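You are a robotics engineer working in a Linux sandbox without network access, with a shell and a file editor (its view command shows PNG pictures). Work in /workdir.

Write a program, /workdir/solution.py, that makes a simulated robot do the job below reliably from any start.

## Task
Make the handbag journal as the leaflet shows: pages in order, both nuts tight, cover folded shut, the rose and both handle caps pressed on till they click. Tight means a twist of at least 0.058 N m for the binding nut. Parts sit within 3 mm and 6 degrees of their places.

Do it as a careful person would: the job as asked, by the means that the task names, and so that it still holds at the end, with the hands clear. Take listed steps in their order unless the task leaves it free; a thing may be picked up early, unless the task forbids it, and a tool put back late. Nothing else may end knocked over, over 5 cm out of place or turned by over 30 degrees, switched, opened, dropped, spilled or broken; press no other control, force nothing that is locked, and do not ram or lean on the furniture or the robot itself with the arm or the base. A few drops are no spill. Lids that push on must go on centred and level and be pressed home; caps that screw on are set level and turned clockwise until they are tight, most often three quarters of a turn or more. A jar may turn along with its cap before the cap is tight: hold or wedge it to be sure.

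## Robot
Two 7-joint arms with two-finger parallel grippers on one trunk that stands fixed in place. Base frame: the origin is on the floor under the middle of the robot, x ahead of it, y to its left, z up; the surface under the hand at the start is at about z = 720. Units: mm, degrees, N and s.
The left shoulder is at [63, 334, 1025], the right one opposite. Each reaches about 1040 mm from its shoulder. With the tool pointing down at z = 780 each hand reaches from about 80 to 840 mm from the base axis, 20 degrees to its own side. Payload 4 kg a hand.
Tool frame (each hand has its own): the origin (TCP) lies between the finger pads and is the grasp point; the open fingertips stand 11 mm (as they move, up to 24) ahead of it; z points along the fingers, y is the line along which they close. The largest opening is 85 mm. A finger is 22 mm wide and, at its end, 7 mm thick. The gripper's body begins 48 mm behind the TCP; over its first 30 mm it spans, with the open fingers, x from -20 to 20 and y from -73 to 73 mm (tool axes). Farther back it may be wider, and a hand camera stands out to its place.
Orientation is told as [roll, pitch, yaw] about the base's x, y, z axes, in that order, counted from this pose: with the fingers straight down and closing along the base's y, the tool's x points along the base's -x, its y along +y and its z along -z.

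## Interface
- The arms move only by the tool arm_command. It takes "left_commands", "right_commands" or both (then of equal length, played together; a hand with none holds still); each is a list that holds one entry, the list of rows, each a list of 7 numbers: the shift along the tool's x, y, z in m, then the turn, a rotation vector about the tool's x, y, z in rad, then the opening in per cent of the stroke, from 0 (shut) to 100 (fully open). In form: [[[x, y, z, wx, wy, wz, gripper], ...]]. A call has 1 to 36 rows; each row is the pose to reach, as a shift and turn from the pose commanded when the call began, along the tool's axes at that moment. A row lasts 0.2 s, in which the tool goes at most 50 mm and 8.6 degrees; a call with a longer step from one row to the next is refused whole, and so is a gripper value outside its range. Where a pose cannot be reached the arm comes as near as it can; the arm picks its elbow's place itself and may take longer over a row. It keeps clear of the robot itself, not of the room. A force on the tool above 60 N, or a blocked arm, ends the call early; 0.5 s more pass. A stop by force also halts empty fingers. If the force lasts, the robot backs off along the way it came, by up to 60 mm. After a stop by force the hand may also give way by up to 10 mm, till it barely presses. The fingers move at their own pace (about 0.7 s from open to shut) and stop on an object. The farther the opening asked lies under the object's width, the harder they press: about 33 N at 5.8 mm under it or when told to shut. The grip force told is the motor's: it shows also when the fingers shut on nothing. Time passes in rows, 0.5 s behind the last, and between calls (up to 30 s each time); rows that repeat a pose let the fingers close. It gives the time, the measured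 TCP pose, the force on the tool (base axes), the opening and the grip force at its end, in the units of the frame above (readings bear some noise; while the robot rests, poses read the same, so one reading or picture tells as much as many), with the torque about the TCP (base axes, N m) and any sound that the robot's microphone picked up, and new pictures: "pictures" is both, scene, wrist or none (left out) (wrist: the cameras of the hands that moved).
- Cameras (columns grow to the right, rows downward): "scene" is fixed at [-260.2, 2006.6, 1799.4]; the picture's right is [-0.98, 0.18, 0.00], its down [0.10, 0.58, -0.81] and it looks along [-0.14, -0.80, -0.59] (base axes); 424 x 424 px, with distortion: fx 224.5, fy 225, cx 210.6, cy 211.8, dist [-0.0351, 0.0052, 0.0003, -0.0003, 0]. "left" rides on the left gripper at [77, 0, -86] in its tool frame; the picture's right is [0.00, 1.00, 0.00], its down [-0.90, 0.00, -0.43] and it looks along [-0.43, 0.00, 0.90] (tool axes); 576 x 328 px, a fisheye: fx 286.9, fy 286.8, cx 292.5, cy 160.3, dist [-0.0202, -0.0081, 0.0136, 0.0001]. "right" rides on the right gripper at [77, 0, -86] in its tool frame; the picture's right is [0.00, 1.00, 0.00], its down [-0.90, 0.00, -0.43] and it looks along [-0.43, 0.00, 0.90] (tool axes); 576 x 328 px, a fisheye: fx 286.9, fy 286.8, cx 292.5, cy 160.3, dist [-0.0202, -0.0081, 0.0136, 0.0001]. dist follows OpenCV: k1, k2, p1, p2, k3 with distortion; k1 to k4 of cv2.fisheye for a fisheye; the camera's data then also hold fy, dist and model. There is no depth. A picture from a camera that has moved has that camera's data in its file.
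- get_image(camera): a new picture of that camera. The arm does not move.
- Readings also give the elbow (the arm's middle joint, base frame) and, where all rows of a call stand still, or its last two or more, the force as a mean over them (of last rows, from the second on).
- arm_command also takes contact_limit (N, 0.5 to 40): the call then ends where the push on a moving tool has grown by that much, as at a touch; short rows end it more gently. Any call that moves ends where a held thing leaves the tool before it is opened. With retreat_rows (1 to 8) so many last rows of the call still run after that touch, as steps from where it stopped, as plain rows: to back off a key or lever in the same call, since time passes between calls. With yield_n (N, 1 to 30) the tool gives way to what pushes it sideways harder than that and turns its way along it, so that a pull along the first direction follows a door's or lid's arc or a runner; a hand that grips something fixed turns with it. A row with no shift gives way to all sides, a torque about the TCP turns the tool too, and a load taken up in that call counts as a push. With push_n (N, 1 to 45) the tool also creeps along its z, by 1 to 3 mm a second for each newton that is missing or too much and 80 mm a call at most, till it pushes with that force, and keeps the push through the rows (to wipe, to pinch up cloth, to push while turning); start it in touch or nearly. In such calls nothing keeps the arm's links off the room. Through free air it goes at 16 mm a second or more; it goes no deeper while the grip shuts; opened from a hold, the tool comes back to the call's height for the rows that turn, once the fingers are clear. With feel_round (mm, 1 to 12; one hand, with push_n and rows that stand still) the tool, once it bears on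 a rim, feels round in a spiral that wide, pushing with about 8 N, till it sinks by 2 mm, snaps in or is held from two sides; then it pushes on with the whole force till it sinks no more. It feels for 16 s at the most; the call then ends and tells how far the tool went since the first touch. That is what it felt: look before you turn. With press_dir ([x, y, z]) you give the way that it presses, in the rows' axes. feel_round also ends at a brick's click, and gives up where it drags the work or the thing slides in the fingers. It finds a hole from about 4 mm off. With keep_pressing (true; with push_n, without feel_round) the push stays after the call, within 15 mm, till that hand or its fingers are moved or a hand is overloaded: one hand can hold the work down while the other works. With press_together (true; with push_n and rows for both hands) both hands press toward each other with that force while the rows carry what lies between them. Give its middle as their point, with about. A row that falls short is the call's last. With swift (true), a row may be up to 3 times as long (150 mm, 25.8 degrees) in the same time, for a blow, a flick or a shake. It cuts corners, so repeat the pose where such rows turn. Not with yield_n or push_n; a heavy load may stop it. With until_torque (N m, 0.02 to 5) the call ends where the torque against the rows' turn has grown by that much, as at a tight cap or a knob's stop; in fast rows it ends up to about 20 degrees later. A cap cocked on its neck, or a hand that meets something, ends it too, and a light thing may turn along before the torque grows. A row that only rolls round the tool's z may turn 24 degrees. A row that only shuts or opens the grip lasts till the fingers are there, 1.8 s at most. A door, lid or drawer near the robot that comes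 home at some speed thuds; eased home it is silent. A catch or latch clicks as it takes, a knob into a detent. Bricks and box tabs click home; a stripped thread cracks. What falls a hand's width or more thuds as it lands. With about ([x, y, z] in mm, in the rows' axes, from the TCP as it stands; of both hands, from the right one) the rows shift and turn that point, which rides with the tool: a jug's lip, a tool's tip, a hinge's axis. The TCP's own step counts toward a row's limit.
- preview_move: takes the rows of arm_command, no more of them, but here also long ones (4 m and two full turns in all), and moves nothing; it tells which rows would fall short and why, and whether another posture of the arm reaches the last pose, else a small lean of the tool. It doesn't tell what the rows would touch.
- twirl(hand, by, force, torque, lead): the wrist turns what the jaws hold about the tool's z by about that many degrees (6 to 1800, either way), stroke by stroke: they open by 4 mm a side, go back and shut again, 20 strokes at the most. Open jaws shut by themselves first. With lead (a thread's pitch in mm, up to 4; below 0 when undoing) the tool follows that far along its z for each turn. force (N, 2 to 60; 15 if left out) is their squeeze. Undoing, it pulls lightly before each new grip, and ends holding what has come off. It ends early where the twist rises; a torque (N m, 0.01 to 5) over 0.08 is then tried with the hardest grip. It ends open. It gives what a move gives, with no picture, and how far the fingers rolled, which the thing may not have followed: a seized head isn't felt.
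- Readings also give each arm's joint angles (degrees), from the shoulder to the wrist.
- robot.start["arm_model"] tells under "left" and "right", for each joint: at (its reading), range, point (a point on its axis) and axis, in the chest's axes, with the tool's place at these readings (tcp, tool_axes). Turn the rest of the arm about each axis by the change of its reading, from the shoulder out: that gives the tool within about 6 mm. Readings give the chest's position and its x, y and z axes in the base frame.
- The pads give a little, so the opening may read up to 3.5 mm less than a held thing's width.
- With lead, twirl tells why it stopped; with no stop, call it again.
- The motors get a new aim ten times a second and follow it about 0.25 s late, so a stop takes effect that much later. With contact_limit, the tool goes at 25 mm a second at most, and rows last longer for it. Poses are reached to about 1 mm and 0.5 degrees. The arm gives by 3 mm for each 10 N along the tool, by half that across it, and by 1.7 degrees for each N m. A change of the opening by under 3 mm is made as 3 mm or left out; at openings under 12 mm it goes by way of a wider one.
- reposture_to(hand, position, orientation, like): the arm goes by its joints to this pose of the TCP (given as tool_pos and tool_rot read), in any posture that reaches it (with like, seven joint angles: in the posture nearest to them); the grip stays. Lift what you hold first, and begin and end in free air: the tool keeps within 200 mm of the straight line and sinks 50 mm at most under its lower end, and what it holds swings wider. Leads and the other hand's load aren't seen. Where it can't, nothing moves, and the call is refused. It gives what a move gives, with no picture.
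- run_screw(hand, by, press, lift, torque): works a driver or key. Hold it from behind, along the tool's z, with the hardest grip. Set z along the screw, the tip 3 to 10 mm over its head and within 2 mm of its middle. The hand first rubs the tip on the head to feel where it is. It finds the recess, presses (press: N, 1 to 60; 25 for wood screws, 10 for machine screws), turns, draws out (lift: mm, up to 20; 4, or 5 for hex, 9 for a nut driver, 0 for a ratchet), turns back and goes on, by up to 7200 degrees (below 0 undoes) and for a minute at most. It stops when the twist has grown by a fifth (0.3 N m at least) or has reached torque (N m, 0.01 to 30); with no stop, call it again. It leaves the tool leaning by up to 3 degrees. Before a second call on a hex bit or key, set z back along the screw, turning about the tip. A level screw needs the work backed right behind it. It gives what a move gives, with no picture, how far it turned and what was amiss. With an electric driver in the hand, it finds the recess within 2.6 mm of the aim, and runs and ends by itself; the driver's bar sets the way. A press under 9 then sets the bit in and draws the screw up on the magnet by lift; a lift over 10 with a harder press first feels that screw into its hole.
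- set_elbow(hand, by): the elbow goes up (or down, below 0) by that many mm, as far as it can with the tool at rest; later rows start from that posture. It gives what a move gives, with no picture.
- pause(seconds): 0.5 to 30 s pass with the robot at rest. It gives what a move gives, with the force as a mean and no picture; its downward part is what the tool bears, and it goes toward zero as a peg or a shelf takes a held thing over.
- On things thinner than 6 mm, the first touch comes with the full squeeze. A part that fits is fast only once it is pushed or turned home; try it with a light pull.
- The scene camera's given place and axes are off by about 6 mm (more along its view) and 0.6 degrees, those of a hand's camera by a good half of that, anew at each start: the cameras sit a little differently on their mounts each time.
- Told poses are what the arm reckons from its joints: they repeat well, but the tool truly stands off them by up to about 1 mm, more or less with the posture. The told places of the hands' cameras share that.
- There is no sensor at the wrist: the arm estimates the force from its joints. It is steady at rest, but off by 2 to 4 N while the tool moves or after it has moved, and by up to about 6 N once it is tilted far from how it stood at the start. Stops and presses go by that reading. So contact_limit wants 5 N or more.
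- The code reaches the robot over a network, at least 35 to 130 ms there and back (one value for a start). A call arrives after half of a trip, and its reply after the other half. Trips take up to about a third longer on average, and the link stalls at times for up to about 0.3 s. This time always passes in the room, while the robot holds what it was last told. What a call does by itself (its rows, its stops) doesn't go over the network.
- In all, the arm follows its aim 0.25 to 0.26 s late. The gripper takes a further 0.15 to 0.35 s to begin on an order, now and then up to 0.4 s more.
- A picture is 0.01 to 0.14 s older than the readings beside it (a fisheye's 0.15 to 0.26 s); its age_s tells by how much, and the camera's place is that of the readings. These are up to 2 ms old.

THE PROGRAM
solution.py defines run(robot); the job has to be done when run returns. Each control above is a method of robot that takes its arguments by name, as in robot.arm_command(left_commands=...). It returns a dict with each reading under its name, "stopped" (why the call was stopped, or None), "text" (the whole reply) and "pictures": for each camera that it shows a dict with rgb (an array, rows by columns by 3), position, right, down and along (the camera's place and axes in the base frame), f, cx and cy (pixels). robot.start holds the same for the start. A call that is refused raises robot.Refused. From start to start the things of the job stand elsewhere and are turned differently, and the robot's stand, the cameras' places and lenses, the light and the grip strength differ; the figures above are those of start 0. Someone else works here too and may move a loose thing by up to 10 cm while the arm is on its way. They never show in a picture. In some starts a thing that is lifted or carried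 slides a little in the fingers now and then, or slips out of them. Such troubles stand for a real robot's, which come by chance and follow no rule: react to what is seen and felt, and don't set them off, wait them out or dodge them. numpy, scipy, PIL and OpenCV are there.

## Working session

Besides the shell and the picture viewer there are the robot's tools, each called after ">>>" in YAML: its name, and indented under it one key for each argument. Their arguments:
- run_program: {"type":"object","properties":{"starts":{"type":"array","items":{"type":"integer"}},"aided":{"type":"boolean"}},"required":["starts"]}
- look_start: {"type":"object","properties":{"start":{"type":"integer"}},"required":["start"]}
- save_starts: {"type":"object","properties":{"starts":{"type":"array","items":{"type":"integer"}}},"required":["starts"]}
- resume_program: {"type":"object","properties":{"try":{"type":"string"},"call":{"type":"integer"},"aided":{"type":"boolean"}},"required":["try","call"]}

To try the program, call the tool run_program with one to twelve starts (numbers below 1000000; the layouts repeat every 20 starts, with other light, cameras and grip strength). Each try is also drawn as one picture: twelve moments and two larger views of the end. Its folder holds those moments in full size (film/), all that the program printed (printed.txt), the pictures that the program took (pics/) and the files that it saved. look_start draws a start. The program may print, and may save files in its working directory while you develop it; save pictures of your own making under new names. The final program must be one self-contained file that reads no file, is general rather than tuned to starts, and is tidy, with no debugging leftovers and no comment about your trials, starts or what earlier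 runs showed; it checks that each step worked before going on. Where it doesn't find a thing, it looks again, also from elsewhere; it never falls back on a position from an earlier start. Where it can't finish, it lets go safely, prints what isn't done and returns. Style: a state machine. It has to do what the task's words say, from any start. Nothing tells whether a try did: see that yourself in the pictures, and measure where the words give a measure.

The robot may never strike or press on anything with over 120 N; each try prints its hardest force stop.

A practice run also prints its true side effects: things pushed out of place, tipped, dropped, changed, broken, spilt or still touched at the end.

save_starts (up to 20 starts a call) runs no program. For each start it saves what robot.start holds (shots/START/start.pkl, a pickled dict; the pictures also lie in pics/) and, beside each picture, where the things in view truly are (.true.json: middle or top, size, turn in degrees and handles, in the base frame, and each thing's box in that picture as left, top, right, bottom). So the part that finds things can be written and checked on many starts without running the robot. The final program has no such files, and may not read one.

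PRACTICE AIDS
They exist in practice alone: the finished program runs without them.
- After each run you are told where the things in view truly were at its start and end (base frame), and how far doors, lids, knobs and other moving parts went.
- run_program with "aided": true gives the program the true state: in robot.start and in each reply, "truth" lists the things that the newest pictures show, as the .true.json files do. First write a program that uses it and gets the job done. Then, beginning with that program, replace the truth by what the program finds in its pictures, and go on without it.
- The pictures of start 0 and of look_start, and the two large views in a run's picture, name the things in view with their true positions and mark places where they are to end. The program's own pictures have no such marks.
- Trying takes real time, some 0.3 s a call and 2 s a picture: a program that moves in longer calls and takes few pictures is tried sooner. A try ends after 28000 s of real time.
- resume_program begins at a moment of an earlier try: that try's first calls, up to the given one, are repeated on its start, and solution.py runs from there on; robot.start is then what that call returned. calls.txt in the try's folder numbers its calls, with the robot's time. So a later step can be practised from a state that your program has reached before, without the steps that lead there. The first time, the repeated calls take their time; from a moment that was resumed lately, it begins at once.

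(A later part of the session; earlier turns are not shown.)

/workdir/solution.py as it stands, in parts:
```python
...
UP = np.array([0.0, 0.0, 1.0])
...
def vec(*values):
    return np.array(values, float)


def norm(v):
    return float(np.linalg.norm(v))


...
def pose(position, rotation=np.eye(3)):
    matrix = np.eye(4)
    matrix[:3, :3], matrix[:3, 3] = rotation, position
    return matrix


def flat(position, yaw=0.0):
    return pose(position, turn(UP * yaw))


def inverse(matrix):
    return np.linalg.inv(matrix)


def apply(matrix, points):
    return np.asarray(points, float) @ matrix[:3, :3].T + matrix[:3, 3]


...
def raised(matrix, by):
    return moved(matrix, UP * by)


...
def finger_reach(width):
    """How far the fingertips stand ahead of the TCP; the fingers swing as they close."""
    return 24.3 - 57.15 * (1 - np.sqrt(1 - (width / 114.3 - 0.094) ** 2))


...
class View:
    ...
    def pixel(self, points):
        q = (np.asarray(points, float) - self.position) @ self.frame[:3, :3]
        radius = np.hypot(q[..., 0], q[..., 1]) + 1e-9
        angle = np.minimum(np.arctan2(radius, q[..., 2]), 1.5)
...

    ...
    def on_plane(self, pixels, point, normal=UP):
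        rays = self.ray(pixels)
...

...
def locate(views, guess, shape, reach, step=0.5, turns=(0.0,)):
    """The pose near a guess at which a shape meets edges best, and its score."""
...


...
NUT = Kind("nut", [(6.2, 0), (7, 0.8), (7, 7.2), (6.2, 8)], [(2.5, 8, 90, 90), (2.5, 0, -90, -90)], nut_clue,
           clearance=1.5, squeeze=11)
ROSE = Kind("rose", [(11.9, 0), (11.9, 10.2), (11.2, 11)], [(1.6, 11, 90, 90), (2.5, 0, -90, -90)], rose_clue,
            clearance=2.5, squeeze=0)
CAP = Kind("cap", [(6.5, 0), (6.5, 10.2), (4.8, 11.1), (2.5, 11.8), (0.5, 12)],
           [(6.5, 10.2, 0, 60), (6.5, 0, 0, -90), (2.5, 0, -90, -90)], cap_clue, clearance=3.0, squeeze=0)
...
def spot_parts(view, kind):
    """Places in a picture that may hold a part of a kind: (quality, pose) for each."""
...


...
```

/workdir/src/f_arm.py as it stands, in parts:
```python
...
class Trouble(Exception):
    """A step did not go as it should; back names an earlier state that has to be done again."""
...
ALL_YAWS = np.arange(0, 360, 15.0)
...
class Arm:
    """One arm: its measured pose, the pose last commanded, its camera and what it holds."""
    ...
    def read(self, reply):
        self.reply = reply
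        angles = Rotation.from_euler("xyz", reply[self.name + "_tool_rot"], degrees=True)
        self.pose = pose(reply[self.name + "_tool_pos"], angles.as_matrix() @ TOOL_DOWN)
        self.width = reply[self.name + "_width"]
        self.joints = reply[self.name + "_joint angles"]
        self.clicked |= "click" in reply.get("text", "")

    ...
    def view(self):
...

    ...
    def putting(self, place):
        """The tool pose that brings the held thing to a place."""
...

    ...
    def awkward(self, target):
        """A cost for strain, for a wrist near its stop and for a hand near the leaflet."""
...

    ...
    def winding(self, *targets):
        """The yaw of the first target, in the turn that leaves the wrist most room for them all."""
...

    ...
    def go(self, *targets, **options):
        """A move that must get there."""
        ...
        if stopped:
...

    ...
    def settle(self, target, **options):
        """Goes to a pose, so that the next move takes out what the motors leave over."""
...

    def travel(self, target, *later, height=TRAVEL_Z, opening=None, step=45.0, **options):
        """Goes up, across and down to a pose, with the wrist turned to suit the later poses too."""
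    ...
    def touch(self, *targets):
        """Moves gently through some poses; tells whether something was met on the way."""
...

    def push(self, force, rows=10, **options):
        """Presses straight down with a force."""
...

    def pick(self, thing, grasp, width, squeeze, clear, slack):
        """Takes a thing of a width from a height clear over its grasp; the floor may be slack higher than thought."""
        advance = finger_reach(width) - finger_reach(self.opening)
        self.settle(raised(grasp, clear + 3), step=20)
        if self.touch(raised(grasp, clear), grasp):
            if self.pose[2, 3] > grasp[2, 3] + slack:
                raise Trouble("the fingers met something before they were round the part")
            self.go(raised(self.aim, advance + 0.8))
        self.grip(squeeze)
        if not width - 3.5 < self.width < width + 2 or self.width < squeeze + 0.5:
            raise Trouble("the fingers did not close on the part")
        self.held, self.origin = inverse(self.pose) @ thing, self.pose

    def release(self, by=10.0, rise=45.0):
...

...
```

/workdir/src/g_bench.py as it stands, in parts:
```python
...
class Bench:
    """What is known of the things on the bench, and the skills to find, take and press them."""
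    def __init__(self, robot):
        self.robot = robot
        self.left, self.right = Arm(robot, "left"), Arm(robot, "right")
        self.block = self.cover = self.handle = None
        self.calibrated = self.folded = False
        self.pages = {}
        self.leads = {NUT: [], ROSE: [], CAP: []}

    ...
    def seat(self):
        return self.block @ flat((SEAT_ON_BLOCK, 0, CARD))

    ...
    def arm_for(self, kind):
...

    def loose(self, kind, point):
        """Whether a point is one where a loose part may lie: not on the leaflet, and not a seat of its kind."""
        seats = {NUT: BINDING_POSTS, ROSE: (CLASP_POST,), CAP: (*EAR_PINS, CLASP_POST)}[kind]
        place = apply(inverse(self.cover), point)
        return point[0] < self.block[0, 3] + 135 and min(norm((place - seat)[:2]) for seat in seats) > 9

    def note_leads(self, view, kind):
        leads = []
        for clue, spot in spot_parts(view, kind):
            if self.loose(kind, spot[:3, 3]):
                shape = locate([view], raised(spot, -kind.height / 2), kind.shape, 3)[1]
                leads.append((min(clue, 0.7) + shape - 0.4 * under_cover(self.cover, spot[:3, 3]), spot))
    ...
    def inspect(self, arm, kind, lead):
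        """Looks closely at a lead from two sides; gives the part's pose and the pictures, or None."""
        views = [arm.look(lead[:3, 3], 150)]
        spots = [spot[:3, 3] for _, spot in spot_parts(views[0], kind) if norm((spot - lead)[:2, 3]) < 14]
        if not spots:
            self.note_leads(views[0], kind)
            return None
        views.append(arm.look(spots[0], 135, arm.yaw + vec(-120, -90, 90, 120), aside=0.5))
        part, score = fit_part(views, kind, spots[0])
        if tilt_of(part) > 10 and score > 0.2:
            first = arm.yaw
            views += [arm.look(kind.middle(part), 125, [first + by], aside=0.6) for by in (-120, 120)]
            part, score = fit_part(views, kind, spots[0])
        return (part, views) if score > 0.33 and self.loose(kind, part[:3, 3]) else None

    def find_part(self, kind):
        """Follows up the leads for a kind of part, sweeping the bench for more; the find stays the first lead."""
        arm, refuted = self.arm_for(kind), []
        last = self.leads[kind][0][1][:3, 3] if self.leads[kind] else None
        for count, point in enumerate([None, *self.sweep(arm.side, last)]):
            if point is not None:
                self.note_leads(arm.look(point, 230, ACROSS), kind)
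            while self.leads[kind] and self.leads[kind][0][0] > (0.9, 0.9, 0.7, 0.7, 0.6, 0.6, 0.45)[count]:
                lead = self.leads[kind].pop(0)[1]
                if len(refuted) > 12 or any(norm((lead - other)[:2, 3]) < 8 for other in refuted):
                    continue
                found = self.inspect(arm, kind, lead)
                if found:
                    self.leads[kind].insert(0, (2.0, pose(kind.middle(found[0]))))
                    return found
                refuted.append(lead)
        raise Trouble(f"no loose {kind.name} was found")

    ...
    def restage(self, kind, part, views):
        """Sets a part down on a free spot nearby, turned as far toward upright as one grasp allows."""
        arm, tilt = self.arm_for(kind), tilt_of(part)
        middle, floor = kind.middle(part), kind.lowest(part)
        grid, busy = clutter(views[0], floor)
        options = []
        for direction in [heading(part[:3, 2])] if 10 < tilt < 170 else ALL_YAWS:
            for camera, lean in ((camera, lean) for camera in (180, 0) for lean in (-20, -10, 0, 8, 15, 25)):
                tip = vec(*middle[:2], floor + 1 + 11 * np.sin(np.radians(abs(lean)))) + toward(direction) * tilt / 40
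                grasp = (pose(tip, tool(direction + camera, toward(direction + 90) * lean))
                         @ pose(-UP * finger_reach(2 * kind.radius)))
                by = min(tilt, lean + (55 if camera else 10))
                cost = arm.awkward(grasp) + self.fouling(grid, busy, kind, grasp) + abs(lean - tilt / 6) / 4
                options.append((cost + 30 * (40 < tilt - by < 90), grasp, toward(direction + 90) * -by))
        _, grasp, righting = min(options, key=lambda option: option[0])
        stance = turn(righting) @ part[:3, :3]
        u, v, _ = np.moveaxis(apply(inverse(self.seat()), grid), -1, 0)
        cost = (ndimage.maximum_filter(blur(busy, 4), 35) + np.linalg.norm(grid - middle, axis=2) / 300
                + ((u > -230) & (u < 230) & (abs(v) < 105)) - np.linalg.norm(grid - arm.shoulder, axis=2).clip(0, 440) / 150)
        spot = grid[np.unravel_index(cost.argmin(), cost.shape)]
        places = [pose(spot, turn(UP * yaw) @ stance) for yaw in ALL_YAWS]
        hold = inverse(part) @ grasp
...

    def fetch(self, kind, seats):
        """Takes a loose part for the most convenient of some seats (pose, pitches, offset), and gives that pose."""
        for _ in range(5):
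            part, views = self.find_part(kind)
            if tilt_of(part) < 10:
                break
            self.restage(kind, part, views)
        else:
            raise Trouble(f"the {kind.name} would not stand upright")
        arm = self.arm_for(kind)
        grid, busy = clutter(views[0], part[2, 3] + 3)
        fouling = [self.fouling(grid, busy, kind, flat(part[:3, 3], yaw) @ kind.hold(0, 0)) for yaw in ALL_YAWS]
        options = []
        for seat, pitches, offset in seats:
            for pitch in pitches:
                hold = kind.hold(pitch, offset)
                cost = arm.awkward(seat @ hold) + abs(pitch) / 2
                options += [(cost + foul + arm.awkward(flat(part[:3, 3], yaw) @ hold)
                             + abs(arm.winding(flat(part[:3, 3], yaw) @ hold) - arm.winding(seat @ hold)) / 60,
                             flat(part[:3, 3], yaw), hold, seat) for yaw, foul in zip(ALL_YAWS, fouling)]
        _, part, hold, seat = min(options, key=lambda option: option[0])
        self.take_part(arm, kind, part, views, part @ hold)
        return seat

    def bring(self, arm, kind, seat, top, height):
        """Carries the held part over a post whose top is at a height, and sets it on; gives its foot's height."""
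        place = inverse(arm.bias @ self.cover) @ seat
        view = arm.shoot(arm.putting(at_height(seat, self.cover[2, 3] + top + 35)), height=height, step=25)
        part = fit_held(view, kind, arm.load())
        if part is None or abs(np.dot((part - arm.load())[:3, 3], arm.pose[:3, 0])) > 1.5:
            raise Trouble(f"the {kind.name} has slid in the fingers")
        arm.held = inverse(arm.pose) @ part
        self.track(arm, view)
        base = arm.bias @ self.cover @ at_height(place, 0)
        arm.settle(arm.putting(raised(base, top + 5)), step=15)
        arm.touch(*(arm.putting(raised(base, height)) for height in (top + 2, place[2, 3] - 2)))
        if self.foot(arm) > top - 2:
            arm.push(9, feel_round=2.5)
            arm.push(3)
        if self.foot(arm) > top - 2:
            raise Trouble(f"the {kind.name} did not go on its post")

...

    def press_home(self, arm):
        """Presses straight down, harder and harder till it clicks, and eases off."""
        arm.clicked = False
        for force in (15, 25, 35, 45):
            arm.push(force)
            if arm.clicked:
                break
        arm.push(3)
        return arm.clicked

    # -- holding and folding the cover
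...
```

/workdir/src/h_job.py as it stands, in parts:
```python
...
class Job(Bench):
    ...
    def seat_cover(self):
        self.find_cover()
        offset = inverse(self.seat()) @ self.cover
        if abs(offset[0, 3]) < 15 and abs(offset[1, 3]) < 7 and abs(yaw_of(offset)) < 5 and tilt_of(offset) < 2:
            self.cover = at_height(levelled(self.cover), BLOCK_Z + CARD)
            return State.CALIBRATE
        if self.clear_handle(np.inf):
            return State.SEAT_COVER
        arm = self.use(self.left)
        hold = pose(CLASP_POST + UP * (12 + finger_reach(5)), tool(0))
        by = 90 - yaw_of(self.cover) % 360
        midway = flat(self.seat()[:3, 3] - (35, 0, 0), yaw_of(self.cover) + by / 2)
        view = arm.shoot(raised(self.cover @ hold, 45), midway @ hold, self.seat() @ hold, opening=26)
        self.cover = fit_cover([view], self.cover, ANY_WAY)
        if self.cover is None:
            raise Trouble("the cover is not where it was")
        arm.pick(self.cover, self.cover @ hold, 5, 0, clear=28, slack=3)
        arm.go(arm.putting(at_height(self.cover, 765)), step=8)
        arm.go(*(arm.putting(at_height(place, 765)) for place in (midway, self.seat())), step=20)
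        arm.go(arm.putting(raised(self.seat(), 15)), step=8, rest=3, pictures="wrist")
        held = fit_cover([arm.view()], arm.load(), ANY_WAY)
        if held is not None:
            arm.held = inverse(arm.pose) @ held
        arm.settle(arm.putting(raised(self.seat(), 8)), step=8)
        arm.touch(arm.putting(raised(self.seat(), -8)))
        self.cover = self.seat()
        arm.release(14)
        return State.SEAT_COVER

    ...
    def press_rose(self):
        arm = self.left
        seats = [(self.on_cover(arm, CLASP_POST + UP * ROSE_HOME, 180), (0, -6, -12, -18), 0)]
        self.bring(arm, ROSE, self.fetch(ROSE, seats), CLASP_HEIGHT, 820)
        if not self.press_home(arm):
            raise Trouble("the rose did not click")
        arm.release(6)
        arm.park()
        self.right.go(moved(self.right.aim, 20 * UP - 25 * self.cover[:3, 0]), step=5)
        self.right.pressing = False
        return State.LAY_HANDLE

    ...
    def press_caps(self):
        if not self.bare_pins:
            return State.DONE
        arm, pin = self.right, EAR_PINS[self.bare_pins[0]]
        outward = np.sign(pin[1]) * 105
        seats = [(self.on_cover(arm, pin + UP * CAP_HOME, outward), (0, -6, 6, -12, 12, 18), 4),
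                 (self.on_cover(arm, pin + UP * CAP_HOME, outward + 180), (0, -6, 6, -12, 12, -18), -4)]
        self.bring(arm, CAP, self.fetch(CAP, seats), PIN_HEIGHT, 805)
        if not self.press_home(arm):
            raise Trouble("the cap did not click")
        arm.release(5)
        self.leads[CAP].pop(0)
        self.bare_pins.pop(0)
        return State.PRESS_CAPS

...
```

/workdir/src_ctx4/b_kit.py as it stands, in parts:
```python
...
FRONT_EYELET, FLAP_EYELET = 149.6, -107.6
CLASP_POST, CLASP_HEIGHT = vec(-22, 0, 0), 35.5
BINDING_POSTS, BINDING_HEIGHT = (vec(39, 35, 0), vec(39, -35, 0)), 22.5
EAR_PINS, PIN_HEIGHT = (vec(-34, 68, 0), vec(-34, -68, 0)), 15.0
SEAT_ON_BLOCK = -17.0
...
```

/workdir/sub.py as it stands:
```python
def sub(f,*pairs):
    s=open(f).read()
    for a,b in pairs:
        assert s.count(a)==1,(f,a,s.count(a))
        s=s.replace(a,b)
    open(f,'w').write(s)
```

View /workdir/view/a.png

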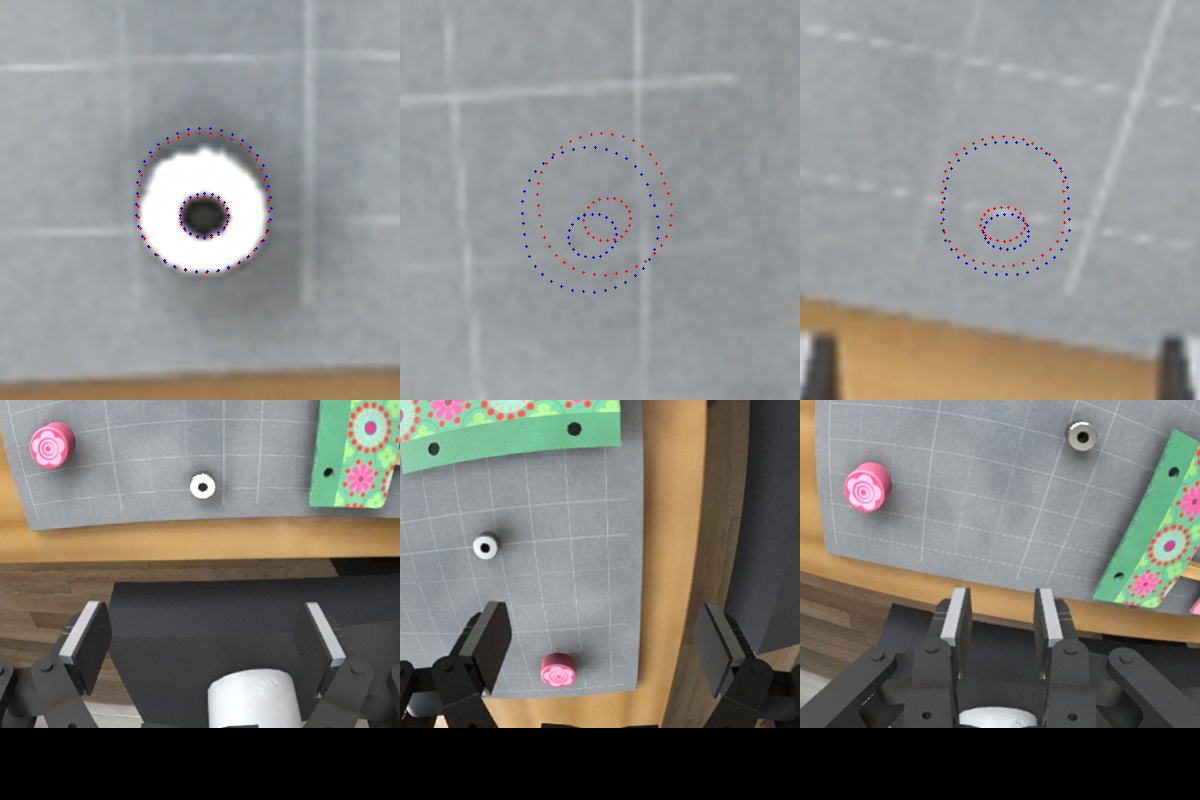

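```bash
cd /workdir
python - <<'E'
from sub import sub
sub('src/f_arm.py',
('''        self.clicked |= "click" in reply.get("text", "")''','''        self.clicked |= any(sound in reply.get("text", "").partition("heard:")[2] for sound in ("snap", "click"))'''),
('''    def pick(self''','''    def press_home(self, forces):
        """Presses harder and harder till it clicks, and eases off."""
        for force in forces:
            if not self.clicked:
                self.push(force)
        self.push(3, rows=5)

    def pick(self'''))
sub('src/g_bench.py',
('''    def loose(self, kind, point):
        """Whether a point is one where a loose part may lie: not on the leaflet, and not a seat of its kind."""
        seats = {NUT: BINDING_POSTS, ROSE: (CLASP_POST,), CAP: (*EAR_PINS, CLASP_POST)}[kind]
        place = apply(inverse(self.cover), point)
        return point[0] < self.block[0, 3] + 135 and min(norm((place - seat)[:2]) for seat in seats) > 9

    def note_leads(self, view, kind):
        leads = []
        for clue, spot in spot_parts(view, kind):
            if self.loose(kind, spot[:3, 3]):
''','''    def loose(self, point, view=None):
        """Whether a loose part may lie at a point: not on the leaflet, nor at or behind a post or an eyelet."""
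        fittings = apply(self.cover, POST_POINTS if self.folded else [*POST_POINTS, *EYELETS])
        if view is not None:
            fittings = view.on_plane(view.pixel(fittings), point)
        return point[0] < self.block[0, 3] + 135 and np.linalg.norm((fittings - point)[:, :2], axis=1).min() > 9

    def note_leads(self, view, kind):
        leads = []
        for clue, spot in spot_parts(view, kind):
            if self.loose(spot[:3, 3], view):
'''),
('''        return (part, views) if score > 0.33 and self.loose(kind, part[:3, 3]) else None
''','''        if min(locate([view], part, kind.shape, 0.5)[1] for view in views[:2]) < 0.15:
            self.note_leads(views[-1], kind)
            return None
        return (part, views) if score > 0.33 and self.loose(part[:3, 3]) else None
'''),
("(0.9, 0.9, 0.7, 0.7, 0.6, 0.6, 0.45)[count]","(1.05, 1.05, 1.05, 0.95, 0.95, 0.95, 0.3)[count]"),
("if len(refuted) > 12 or","if len(refuted) > 15 or"),
("for height in (top + 2, place[2, 3] - 2)))","for height in (top + 2, place[2, 3] - 0.5)))"),
('''    def press_home(self, arm):
        """Presses straight down, harder and harder till it clicks, and eases off."""
        arm.clicked = False
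        for force in (15, 25, 35, 45):
            arm.push(force)
            if arm.clicked:
                break
        arm.push(3)
        return arm.clicked
''','''    def press_on(self, kind, seats, top, height):
        """Sets a part on its post and presses till it clicks: in the fingers first, then from on top."""
        arm = self.arm_for(kind)
        arm.clicked = False
        if not self.unpressed:
            self.bring(arm, kind, self.fetch(kind, seats), top, height)
            self.unpressed = True
            self.leads[kind].pop(0)
            arm.press_home((12, 19, 25))
            arm.release(6, rise=kind.height + 12)
        if not arm.clicked:
            _, seat, hold = min(self.holds(kind, seats), key=lambda option: option[0])
            tips = raised(seat @ hold, kind.height - kind.clearance + finger_reach(0) - finger_reach(2 * kind.radius))
            arm.travel(raised(tips, 12), height=height, opening=0)
            arm.settle(raised(tips, 8))
            self.unpressed = arm.touch(raised(tips, 6), raised(tips, -2))
            if self.unpressed:
                arm.press_home((22, 30, 38, 45))
            arm.go(raised(arm.aim, 25), step=10)
        if not arm.clicked:
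            raise Trouble(f"the {kind.name} did not click")
        self.unpressed = False
'''),
('''        options = []
        for seat, pitches, offset in seats:
            for pitch in pitches:
                hold = kind.hold(pitch, offset)
                cost = arm.awkward(seat @ hold) + abs(pitch) / 2
                options += [(cost + foul + arm.awkward(flat(part[:3, 3], yaw) @ hold)
                             + abs(arm.winding(flat(part[:3, 3], yaw) @ hold) - arm.winding(seat @ hold)) / 60,
                             flat(part[:3, 3], yaw), hold, seat) for yaw, foul in zip(ALL_YAWS, fouling)]
''','''        options = [(cost + foul + arm.awkward(turned @ hold)
                    + abs(arm.winding(turned @ hold) - arm.winding(seat @ hold)) / 60, turned, hold, seat)
                   for cost, seat, hold in self.holds(kind, seats) for turned, foul in zip(turns, fouling)]
'''),
('''        fouling = [self.fouling(grid, busy, kind, flat(part[:3, 3], yaw) @ kind.hold(0, 0)) for yaw in ALL_YAWS]
''','''        turns = [flat(part[:3, 3], yaw) for yaw in ALL_YAWS]
        fouling = [self.fouling(grid, busy, kind, turned @ kind.hold(0, 0)) for turned in turns]
'''),
('''    def fetch(self, kind, seats):
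        """Takes a loose part for the most convenient of some seats (pose, pitches, offset), and gives that pose."""
''','''    def holds(self, kind, seats):
        """The ways (cost, pose, hold) to hold a part at some seats, each a pose, some pitches and an offset."""
        arm = self.right if kind is CAP else self.left
        return [(arm.awkward(seat @ kind.hold(pitch, offset)) + abs(pitch) / 2, seat, kind.hold(pitch, offset))
                for seat, pitches, offset in seats for pitch in pitches]

    def fetch(self, kind, seats):
        """Takes a loose part for the most convenient of some seats, and gives that seat's pose."""
'''),
('''        self.calibrated = self.folded = False
''','''        self.calibrated = self.folded = False
        self.unpressed = False      # a part sits on its post but has not clicked yet
'''))
sub('src/b_kit.py',
('''SEAT_ON_BLOCK''','''EYELETS = (vec(FRONT_EYELET, 0, 0), vec(FLAP_EYELET, 0, 0))
POST_POINTS = [post + UP * z for posts, height in (([CLASP_POST], CLASP_HEIGHT), (BINDING_POSTS, BINDING_HEIGHT),
                                                   (EAR_PINS, PIN_HEIGHT))
               for post in posts for z in np.linspace(0, height + 3, 4)]
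SEAT_ON_BLOCK'''))
sub('src/h_job.py',
('''        self.bring(arm, ROSE, self.fetch(ROSE, seats), CLASP_HEIGHT, 820)
        if not self.press_home(arm):
            raise Trouble("the rose did not click")
        arm.release(6)
''','''        self.press_on(ROSE, seats, CLASP_HEIGHT, 820)
'''),
('''        self.bring(arm, CAP, self.fetch(CAP, seats), PIN_HEIGHT, 805)
        if not self.press_home(arm):
            raise Trouble("the cap did not click")
        arm.release(5)
        self.leads[CAP].pop(0)
''','''        self.press_on(CAP, seats, PIN_HEIGHT, 805)
'''),
("arm.touch(arm.putting(raised(self.seat(), -8)))","arm.touch(arm.putting(raised(self.seat(), -14)))"))
E
cat > opt.py <<'E'

import os
START=int(os.getcwd().split('start')[-1].split('_')[0])
SKIP=("STACK_PAGES","TIGHTEN_NUTS","FOLD_FRONT","FOLD_FLAP")
if START not in (16,10): SKIP+=("SET_NUTS",)
_loose=Bench.loose
def loose(self,point,view=None):
    u,v,_=apply(inverse(self.block),point)
    return _loose(self,point,view) and not (abs(v-165)<58 and abs(u)<215)
Bench.loose=loose
if START in (6,18):
    _ph=Arm.press_home
    Arm.press_home=lambda self,forces: _ph(self,forces if forces[0]>15 else (5,))
E
./mk.sh src/[a-z]*.py tr.py opt.py; python -m pyflakes solution.py
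```

```text
python3.13: No module named pyflakes
```

>>> run_program:
  starts: [6,11,18,16,7]

```text
start 6: the program ran to its end; ended at 384 s after 185 calls; force stops 0; side effects: none; picture: runs/023_start6/film.png
truly, at the start (base frame, mm): journal cover middle [512.0, 49.0, 753.0], turned -90.0 degrees; board page middle [347.0, 70.0, 735.0], turned -90.0 degrees; board page middle [347.0, -115.0, 735.0], turned -90.0 degrees; board page middle [347.0, 255.0, 735.0], turned -90.0 degrees; board page middle [347.0, -22.0, 735.0], turned -90.0 degrees; board page middle [347.0, 163.0, 735.0], turned -90.0 degrees; bead handle middle [492.0, -233.0, 738.0], turned -90.0 degrees; binding nut middle [339.0, 335.0, 730.0], turned 73.0 degrees; binding nut middle [590.0, 316.0, 730.0], turned -96.0 degrees; rose button middle [308.0, 392.0, 732.0], turned 0.0 degrees; handle cap middle [263.0, -363.0, 726.0], turned -38.0 degrees; handle cap middle [294.0, -292.0, 732.0], turned 83.0 degrees; journal cover flap middle [512.0, -58.0, 735.0], turned to -0.0 degrees (shut 90.0, open 0.0); journal cover top strip middle [512.0, -16.0, 735.0], turned to -0.0 degrees (shut 90.0, open 0.0); journal cover front panel middle [512.0, 172.0, 735.0], turned to -0.0 degrees (shut 90.0, open 0.0); handle rest middle [492.0, -246.0, 730.0], turned -90.0 degrees
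truly, at the end (base frame, mm): journal cover middle [516.0, 49.0, 753.0], turned -89.0 degrees; board page middle [347.0, 70.0, 735.0], turned -90.0 degrees; board page middle [347.0, -115.0, 735.0], turned -90.0 degrees; board page middle [347.0, 255.0, 735.0], turned -90.0 degrees; board page middle [347.0, -22.0, 735.0], turned -90.0 degrees; board page middle [347.0, 163.0, 735.0], turned -90.0 degrees; bead handle middle [517.0, -33.0, 740.0], turned -89.0 degrees; rose button middle [516.0, 27.0, 769.0], turned 75.0 degrees; handle rest middle [492.0, -246.0, 730.0], turned -90.0 degrees; journal cover front panel middle [515.0, 172.0, 735.0], turned to -0.0 degrees (shut 90.0, open 0.0)
truly, parts that move: journal cover flap turns from 90 (shut) to 0 (open) degrees: -0 at the start, -2.1 to -0 on the way, -1.3 at the end; journal cover top strip turns from 90 (shut) to 0 (open) degrees: -0 at the start, -0 to 0.7 on the way, 0.6 at the end; journal cover front panel turns from 90 (shut) to 0 (open) degrees: -0 at the start, -0 to -0 on the way, -0 at the end; journal cover spine turns from 90 (shut) to 0 (open) degrees: 0 at the start, 0 to 0.3 on the way, 0.2 at the end
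SURVEY@0 SEAT_COVE@2 CALIBRATE@3 SEAT_COVE@30 CALIBRATE@31 MAKE_ROOM@31 PRESS_ROS@45 LAY_HANDL@77 Trouble while laying the handle on its pins: the fingers met something before they were round the part
LAY_HANDL@85 PRESS_CAP@102 PRESS_CAP@136 Trouble while pressing the caps on: the fingers did not close on the part
PRESS_CAP@153 PRESS_CAP@181 The journal is finished.
end 185 383.8 real 370

start 11: the program ran to its end; ended at 663 s after 292 calls; force stops 0; side effects: none; picture: runs/023_start11/film.png
truly, at the start (base frame, mm): journal cover middle [552.0, 64.0, 749.0], turned 71.0 degrees; board page middle [386.0, -105.0, 735.0], turned -88.0 degrees; board page middle [392.0, -290.0, 735.0], turned -88.0 degrees; board page middle [381.0, 80.0, 735.0], turned -88.0 degrees; board page middle [389.0, -197.0, 735.0], turned -88.0 degrees; board page middle [384.0, -12.0, 735.0], turned -88.0 degrees; bead handle middle [545.0, -259.0, 736.0], turned 145.0 degrees; binding nut middle [478.0, 222.0, 730.0], turned 143.0 degrees; binding nut middle [592.0, 230.0, 730.0], turned -149.0 degrees; rose button middle [377.0, 251.0, 732.0], turned 136.0 degrees; handle cap middle [357.0, -437.0, 732.0], turned -165.0 degrees; handle cap middle [314.0, -392.0, 726.0], turned -94.0 degrees; pressing block middle [551.0, -104.0, 730.0], turned -88.0 degrees; journal cover front panel middle [511.0, -53.0, 738.0], turned to -0.5 degrees (shut 90.0, open 0.0); project board middle [481.0, -102.0, 723.0], turned -88.0 degrees; journal cover spine middle [531.0, 3.0, 735.0], turned to 0.0 degrees (shut 90.0, open 0.0)
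truly, at the end (base frame, mm): journal cover middle [564.0, -117.0, 753.0], turned -93.0 degrees; board page middle [387.0, -105.0, 735.0], turned -88.0 degrees; board page middle [392.0, -290.0, 735.0], turned -88.0 degrees; board page middle [381.0, 80.0, 735.0], turned -88.0 degrees; board page middle [389.0, -197.0, 735.0], turned -88.0 degrees; board page middle [384.0, -12.0, 735.0], turned -88.0 degrees; bead handle middle [559.0, -199.0, 740.0], turned -93.0 degrees; rose button middle [562.0, -139.0, 769.0], turned -138.0 degrees; handle cap middle [373.0, -380.0, 732.0], turned -38.0 degrees; handle rest middle [540.0, -415.0, 730.0], turned -89.0 degrees; journal cover flap middle [558.0, -224.0, 735.0], turned to -0.6 degrees (shut 90.0, open 0.0); journal cover top strip middle [560.0, -182.0, 735.0], turned to 0.3 degrees (shut 90.0, open 0.0); page rest middle [387.0, -109.0, 730.0], turned -88.0 degrees
truly, parts that move: journal cover front panel turns from 90 (shut) to 0 (open) degrees: -0.5 at the start, -0.5 to -0.1 on the way, -0.1 at the end; journal cover spine turns from 90 (shut) to 0 (open) degrees: 0 at the start, 0 to 0.3 on the way, 0.1 at the end; journal cover flap turns from 90 (shut) to 0 (open) degrees: 1.3 at the start, -1.3 to 1.3 on the way, -0.6 at the end; journal cover top strip turns from 90 (shut) to 0 (open) degrees: 2.8 at the start, 0.3 to 2.8 on the way, 0.3 at the end
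SURVEY@0 SEAT_COVE@4 SEAT_COVE@19 SEAT_COVE@37 CALIBRATE@39 SEAT_COVE@66 CALIBRATE@67 MAKE_ROOM@67 PRESS_ROS@76 LAY_HANDL@101 PRESS_CAP@117 Trouble while pressing the caps on: the cap did not click
PRESS_CAP@147 Trouble while pressing the caps on: the right arm stopped: stopped in row 13 (right hand): the arm was blocked (upper arm on something outside); the commanded pose is now the measured one
PRESS_CAP@202 Trouble while pressing the caps on: the cap did not go on its post
PRESS_CAP@226 Trouble while pressing the caps on: the fingers did not close on the part
PRESS_CAP@240 Trouble while pressing the caps on: the cap did not go on its post
PRESS_CAP@264 Trouble while pressing the caps on: the cap did not go on its post
Not done: pressing the caps on
end 292 663.2 real 781

start 18: the program ran to its end; ended at 1707 s after 850 calls; force stops 0; side effects: none; picture: runs/023_start18/film.png
truly, at the start (base frame, mm): journal cover middle [635.0, 137.0, 753.0], turned 108.0 degrees; board page middle [480.0, 30.0, 735.0], turned -90.0 degrees; board page middle [480.0, -155.0, 735.0], turned -90.0 degrees; board page middle [480.0, 215.0, 735.0], turned -90.0 degrees; board page middle [480.0, -63.0, 735.0], turned -90.0 degrees; board page middle [480.0, 122.0, 735.0], turned -90.0 degrees; bead handle middle [667.0, -220.0, 735.0], turned 136.0 degrees; binding nut middle [611.0, 369.0, 730.0], turned 34.0 degrees; binding nut middle [695.0, 314.0, 730.0], turned -58.0 degrees; rose button middle [515.0, 373.0, 732.0], turned -138.0 degrees; handle cap middle [540.0, -217.0, 732.0], turned 176.0 degrees; handle cap middle [513.0, -370.0, 726.0], turned -175.0 degrees; journal cover flap middle [602.0, 239.0, 734.0], turned to -0.0 degrees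 (shut 90.0, open 0.0); journal cover top strip middle [615.0, 199.0, 735.0], turned to -0.1 degrees (shut 90.0, open 0.0); page rest middle [480.0, 26.0, 730.0], turned -90.0 degrees; handle rest middle [625.0, -286.0, 730.0], turned -90.0 degrees
truly, at the end (base frame, mm): journal cover middle [645.0, 3.0, 753.0], turned -90.0 degrees; board page middle [480.0, 30.0, 735.0], turned -90.0 degrees; board page middle [480.0, -155.0, 735.0], turned -90.0 degrees; board page middle [480.0, 215.0, 735.0], turned -90.0 degrees; board page middle [480.0, -63.0, 735.0], turned -90.0 degrees; board page middle [480.0, 122.0, 735.0], turned -90.0 degrees; bead handle middle [646.0, -79.0, 739.0], turned -90.0 degrees; binding nut middle [611.0, 369.0, 730.0], turned 34.0 degrees; binding nut middle [695.0, 314.0, 730.0], turned -58.0 degrees; rose button middle [645.0, -19.0, 769.0], turned -63.0 degrees; handle cap middle [539.0, -216.0, 732.0], turned 176.0 degrees; handle cap middle [513.0, -370.0, 726.0], turned -175.0 degrees; handle rest middle [625.0, -286.0, 730.0], turned -90.0 degrees
truly, parts that move: journal cover flap turns from 90 (shut) to 0 (open) degrees: -0 at the start, -4.6 to -0 on the way, -1.8 at the end; journal cover top strip turns from 90 (shut) to 0 (open) degrees: -0.1 at the start, -0.1 to 0.7 on the way, 0.6 at the end; journal cover spine turns from 90 (shut) to 0 (open) degrees: -0.1 at the start, -0.1 to 0.3 on the way, 0.3 at the end; journal cover front panel turns from 90 (shut) to 0 (open) degrees: -0 at the start, -0 to -0 on the way, -0 at the end
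SURVEY@0 SEAT_COVE@3 SEAT_COVE@19 CALIBRATE@21 Trouble while measuring the cameras against the cover: the cover was not felt
SEAT_COVE@34 CALIBRATE@37 SEAT_COVE@64 CALIBRATE@65 MAKE_ROOM@65 MAKE_ROOM@85 PRESS_ROS@95 LAY_HANDL@126 Trouble while laying the handle on its pins: the handle's eyelets are not down on both pins
LAY_HANDL@142 Trouble while laying the handle on its pins: the handle's eyelets are not down on both pins
LAY_HANDL@158 PRESS_CAP@174 Trouble while pressing the caps on: the cover is not where it was
SEAT_COVE@194 CALIBRATE@197 MAKE_ROOM@197 Trouble while making room to fold: no loose rose was found
MAKE_ROOM@312 Trouble while making room to fold: no loose rose was found
MAKE_ROOM@421 Trouble while making room to fold: no loose rose was found
MAKE_ROOM@524 Trouble while making room to fold: no loose rose was found
MAKE_ROOM@630 Trouble while making room to fold: no loose rose was found
MAKE_ROOM@739 Trouble while making room to fold: no loose rose was found
Not done: making room to fold, folding the front panel, folding the flap, pressing the rose on, laying the handle on its pins, pressing the caps on
end 850 1706.9 real 1324

start 16: the program ran to its end; ended at 726 s after 316 calls; force stops 0; side effects: none; picture: runs/023_start16/film.png
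truly, at the start (base frame, mm): journal cover middle [601.0, 44.0, 753.0], turned -88.0 degrees; board page middle [435.0, 60.0, 735.0], turned -88.0 degrees; board page middle [442.0, -125.0, 735.0], turned -88.0 degrees; board page middle [429.0, 245.0, 735.0], turned -88.0 degrees; board page middle [439.0, -33.0, 735.0], turned -88.0 degrees; board page middle [432.0, 152.0, 735.0], turned -88.0 degrees; bead handle middle [672.0, -263.0, 733.0], turned 130.0 degrees; binding nut middle [350.0, 351.0, 727.0], turned 85.0 degrees; binding nut middle [591.0, 284.0, 730.0], turned -130.0 degrees; rose button middle [414.0, 415.0, 732.0], turned -163.0 degrees; handle cap middle [516.0, -88.0, 732.0], turned -79.0 degrees; handle cap middle [384.0, -270.0, 732.0], turned 47.0 degrees; journal cover front panel middle [597.0, 167.0, 735.0], turned to -0.0 degrees (shut 90.0, open 0.0); journal cover spine middle [599.0, 108.0, 735.0], turned to 0.0 degrees (shut 90.0, open 0.0); page rest middle [436.0, 56.0, 730.0], turned -88.0 degrees; project board middle [530.0, 63.0, 723.0], turned -88.0 degrees
truly, at the end (base frame, mm): journal cover middle [625.0, 48.0, 753.0], turned -102.0 degrees; board page middle [436.0, 60.0, 735.0], turned -88.0 degrees; board page middle [442.0, -125.0, 735.0], turned -88.0 degrees; board page middle [430.0, 245.0, 735.0], turned -88.0 degrees; board page middle [439.0, -33.0, 735.0], turned -88.0 degrees; board page middle [433.0, 152.0, 735.0], turned -88.0 degrees; bead handle middle [608.0, -31.0, 740.0], turned -102.0 degrees; binding nut middle [668.0, 79.0, 759.0], turned -129.0 degrees; binding nut middle [599.0, 94.0, 759.0], turned -109.0 degrees; rose button middle [621.0, 27.0, 769.0], turned -115.0 degrees; handle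 cap middle [684.0, 1.0, 749.0], turned 58.0 degrees; handle cap middle [385.0, -274.0, 732.0], turned 51.0 degrees; handle rest middle [591.0, -251.0, 730.0], turned -88.0 degrees
truly, parts that move: journal cover front panel turns from 90 (shut) to 0 (open) degrees: -0 at the start, -0.1 to -0 on the way, -0.1 at the end; journal cover spine turns from 90 (shut) to 0 (open) degrees: 0 at the start, 0 to 0.2 on the way, 0 at the end; journal cover top strip turns from 90 (shut) to 0 (open) degrees: -0 at the start, -0 to 0.8 on the way, 0.2 at the end; journal cover flap turns from 90 (shut) to 0 (open) degrees: -0 at the start, -1.5 to -0 on the way, -0.3 at the end
SURVEY@0 SEAT_COVE@3 CALIBRATE@4 SEAT_COVE@31 CALIBRATE@32 SET_NUTS@32 SET_NUTS@54 SET_NUTS@106 MAKE_ROOM@106 PRESS_ROS@116 LAY_HANDL@140 PRESS_CAP@156 Trouble while pressing the caps on: the cap did not click
PRESS_CAP@187 Trouble while pressing the caps on: the cap did not go on its post
PRESS_CAP@216 Trouble while pressing the caps on: the cap did not go on its post
PRESS_CAP@240 Trouble while pressing the caps on: the cap did not go on its post
PRESS_CAP@264 Trouble while pressing the caps on: the cap did not go on its post
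PRESS_CAP@288 Trouble while pressing the caps on: the cap did not go on its post
Not done: pressing the caps on
end 316 725.9 real 909

start 7: the program ran to its end; ended at 321 s after 150 calls; force stops 0; side effects: none; picture: runs/023_start7/film.png
truly, at the start (base frame, mm): journal cover middle [501.0, -74.0, 753.0], turned -89.0 degrees; board page middle [336.0, -56.0, 735.0], turned -89.0 degrees; board page middle [339.0, -241.0, 735.0], turned -89.0 degrees; board page middle [333.0, 129.0, 735.0], turned -89.0 degrees; board page middle [337.0, -148.0, 735.0], turned -89.0 degrees; board page middle [334.0, 37.0, 735.0], turned -89.0 degrees; bead handle middle [472.0, -311.0, 735.0], turned -44.0 degrees; binding nut middle [432.0, 294.0, 730.0], turned 74.0 degrees; binding nut middle [535.0, 270.0, 730.0], turned 159.0 degrees; rose button middle [446.0, 222.0, 732.0], turned 166.0 degrees; handle cap middle [251.0, -66.0, 726.0], turned -38.0 degrees; handle cap middle [292.0, -308.0, 732.0], turned 143.0 degrees; journal cover flap middle [503.0, -181.0, 735.0], turned to -0.0 degrees (shut 90.0, open 0.0); journal cover top strip middle [502.0, -139.0, 735.0], turned to -0.0 degrees (shut 90.0, open 0.0); handle rest middle [486.0, -369.0, 730.0], turned -89.0 degrees; journal cover front panel middle [499.0, 49.0, 735.0], turned to -0.0 degrees (shut 90.0, open 0.0)
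truly, at the end (base frame, mm): journal cover middle [501.0, -75.0, 753.0], turned -89.0 degrees; board page middle [336.0, -56.0, 735.0], turned -89.0 degrees; board page middle [339.0, -241.0, 735.0], turned -89.0 degrees; board page middle [333.0, 129.0, 735.0], turned -89.0 degrees; board page middle [338.0, -148.0, 735.0], turned -89.0 degrees; board page middle [335.0, 37.0, 735.0], turned -89.0 degrees; bead handle middle [476.0, -387.0, 735.0], turned -44.0 degrees; rose button middle [501.0, -97.0, 769.0], turned -150.0 degrees; handle cap middle [251.0, -66.0, 726.0], turned -38.0 degrees; handle cap middle [292.0, -308.0, 732.0], turned 143.0 degrees; handle rest middle [486.0, -369.0, 730.0], turned -89.0 degrees; journal cover flap middle [503.0, -182.0, 735.0], turned to -0.0 degrees (shut 90.0, open 0.0); journal cover top strip middle [502.0, -140.0, 735.0], turned to 0.1 degrees (shut 90.0, open 0.0)
truly, parts that move: journal cover flap turns from 90 (shut) to 0 (open) degrees: -0 at the start, -0 to -0 on the way, -0 at the end; journal cover top strip turns from 90 (shut) to 0 (open) degrees: -0 at the start, -0 to 0.1 on the way, 0.1 at the end; journal cover front panel turns from 90 (shut) to 0 (open) degrees: -0 at the start, -0 to -0 on the way, -0 at the end; journal cover spine turns from 90 (shut) to 0 (open) degrees: 0 at the start, 0 to 0 on the way, 0 at the end
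SURVEY@0 SEAT_COVE@2 CALIBRATE@3 SEAT_COVE@30 CALIBRATE@31 MAKE_ROOM@31 MAKE_ROOM@59 PRESS_ROS@69 LAY_HANDL@93 Trouble while laying the handle on its pins: the fingers met something before they were round the part
LAY_HANDL@101 Trouble while laying the handle on its pins: the fingers met something before they were round the part
LAY_HANDL@110 Trouble while laying the handle on its pins: the fingers met something before they were round the part
LAY_HANDL@119 Trouble while laying the handle on its pins: the fingers met something before they were round the part
LAY_HANDL@128 Trouble while laying the handle on its pins: the fingers met something before they were round the part
LAY_HANDL@137 Trouble while laying the handle on its pins: the fingers met something before they were round the part
Not done: laying the handle on its pins, pressing the caps on
end 150 321.4 real 278
```

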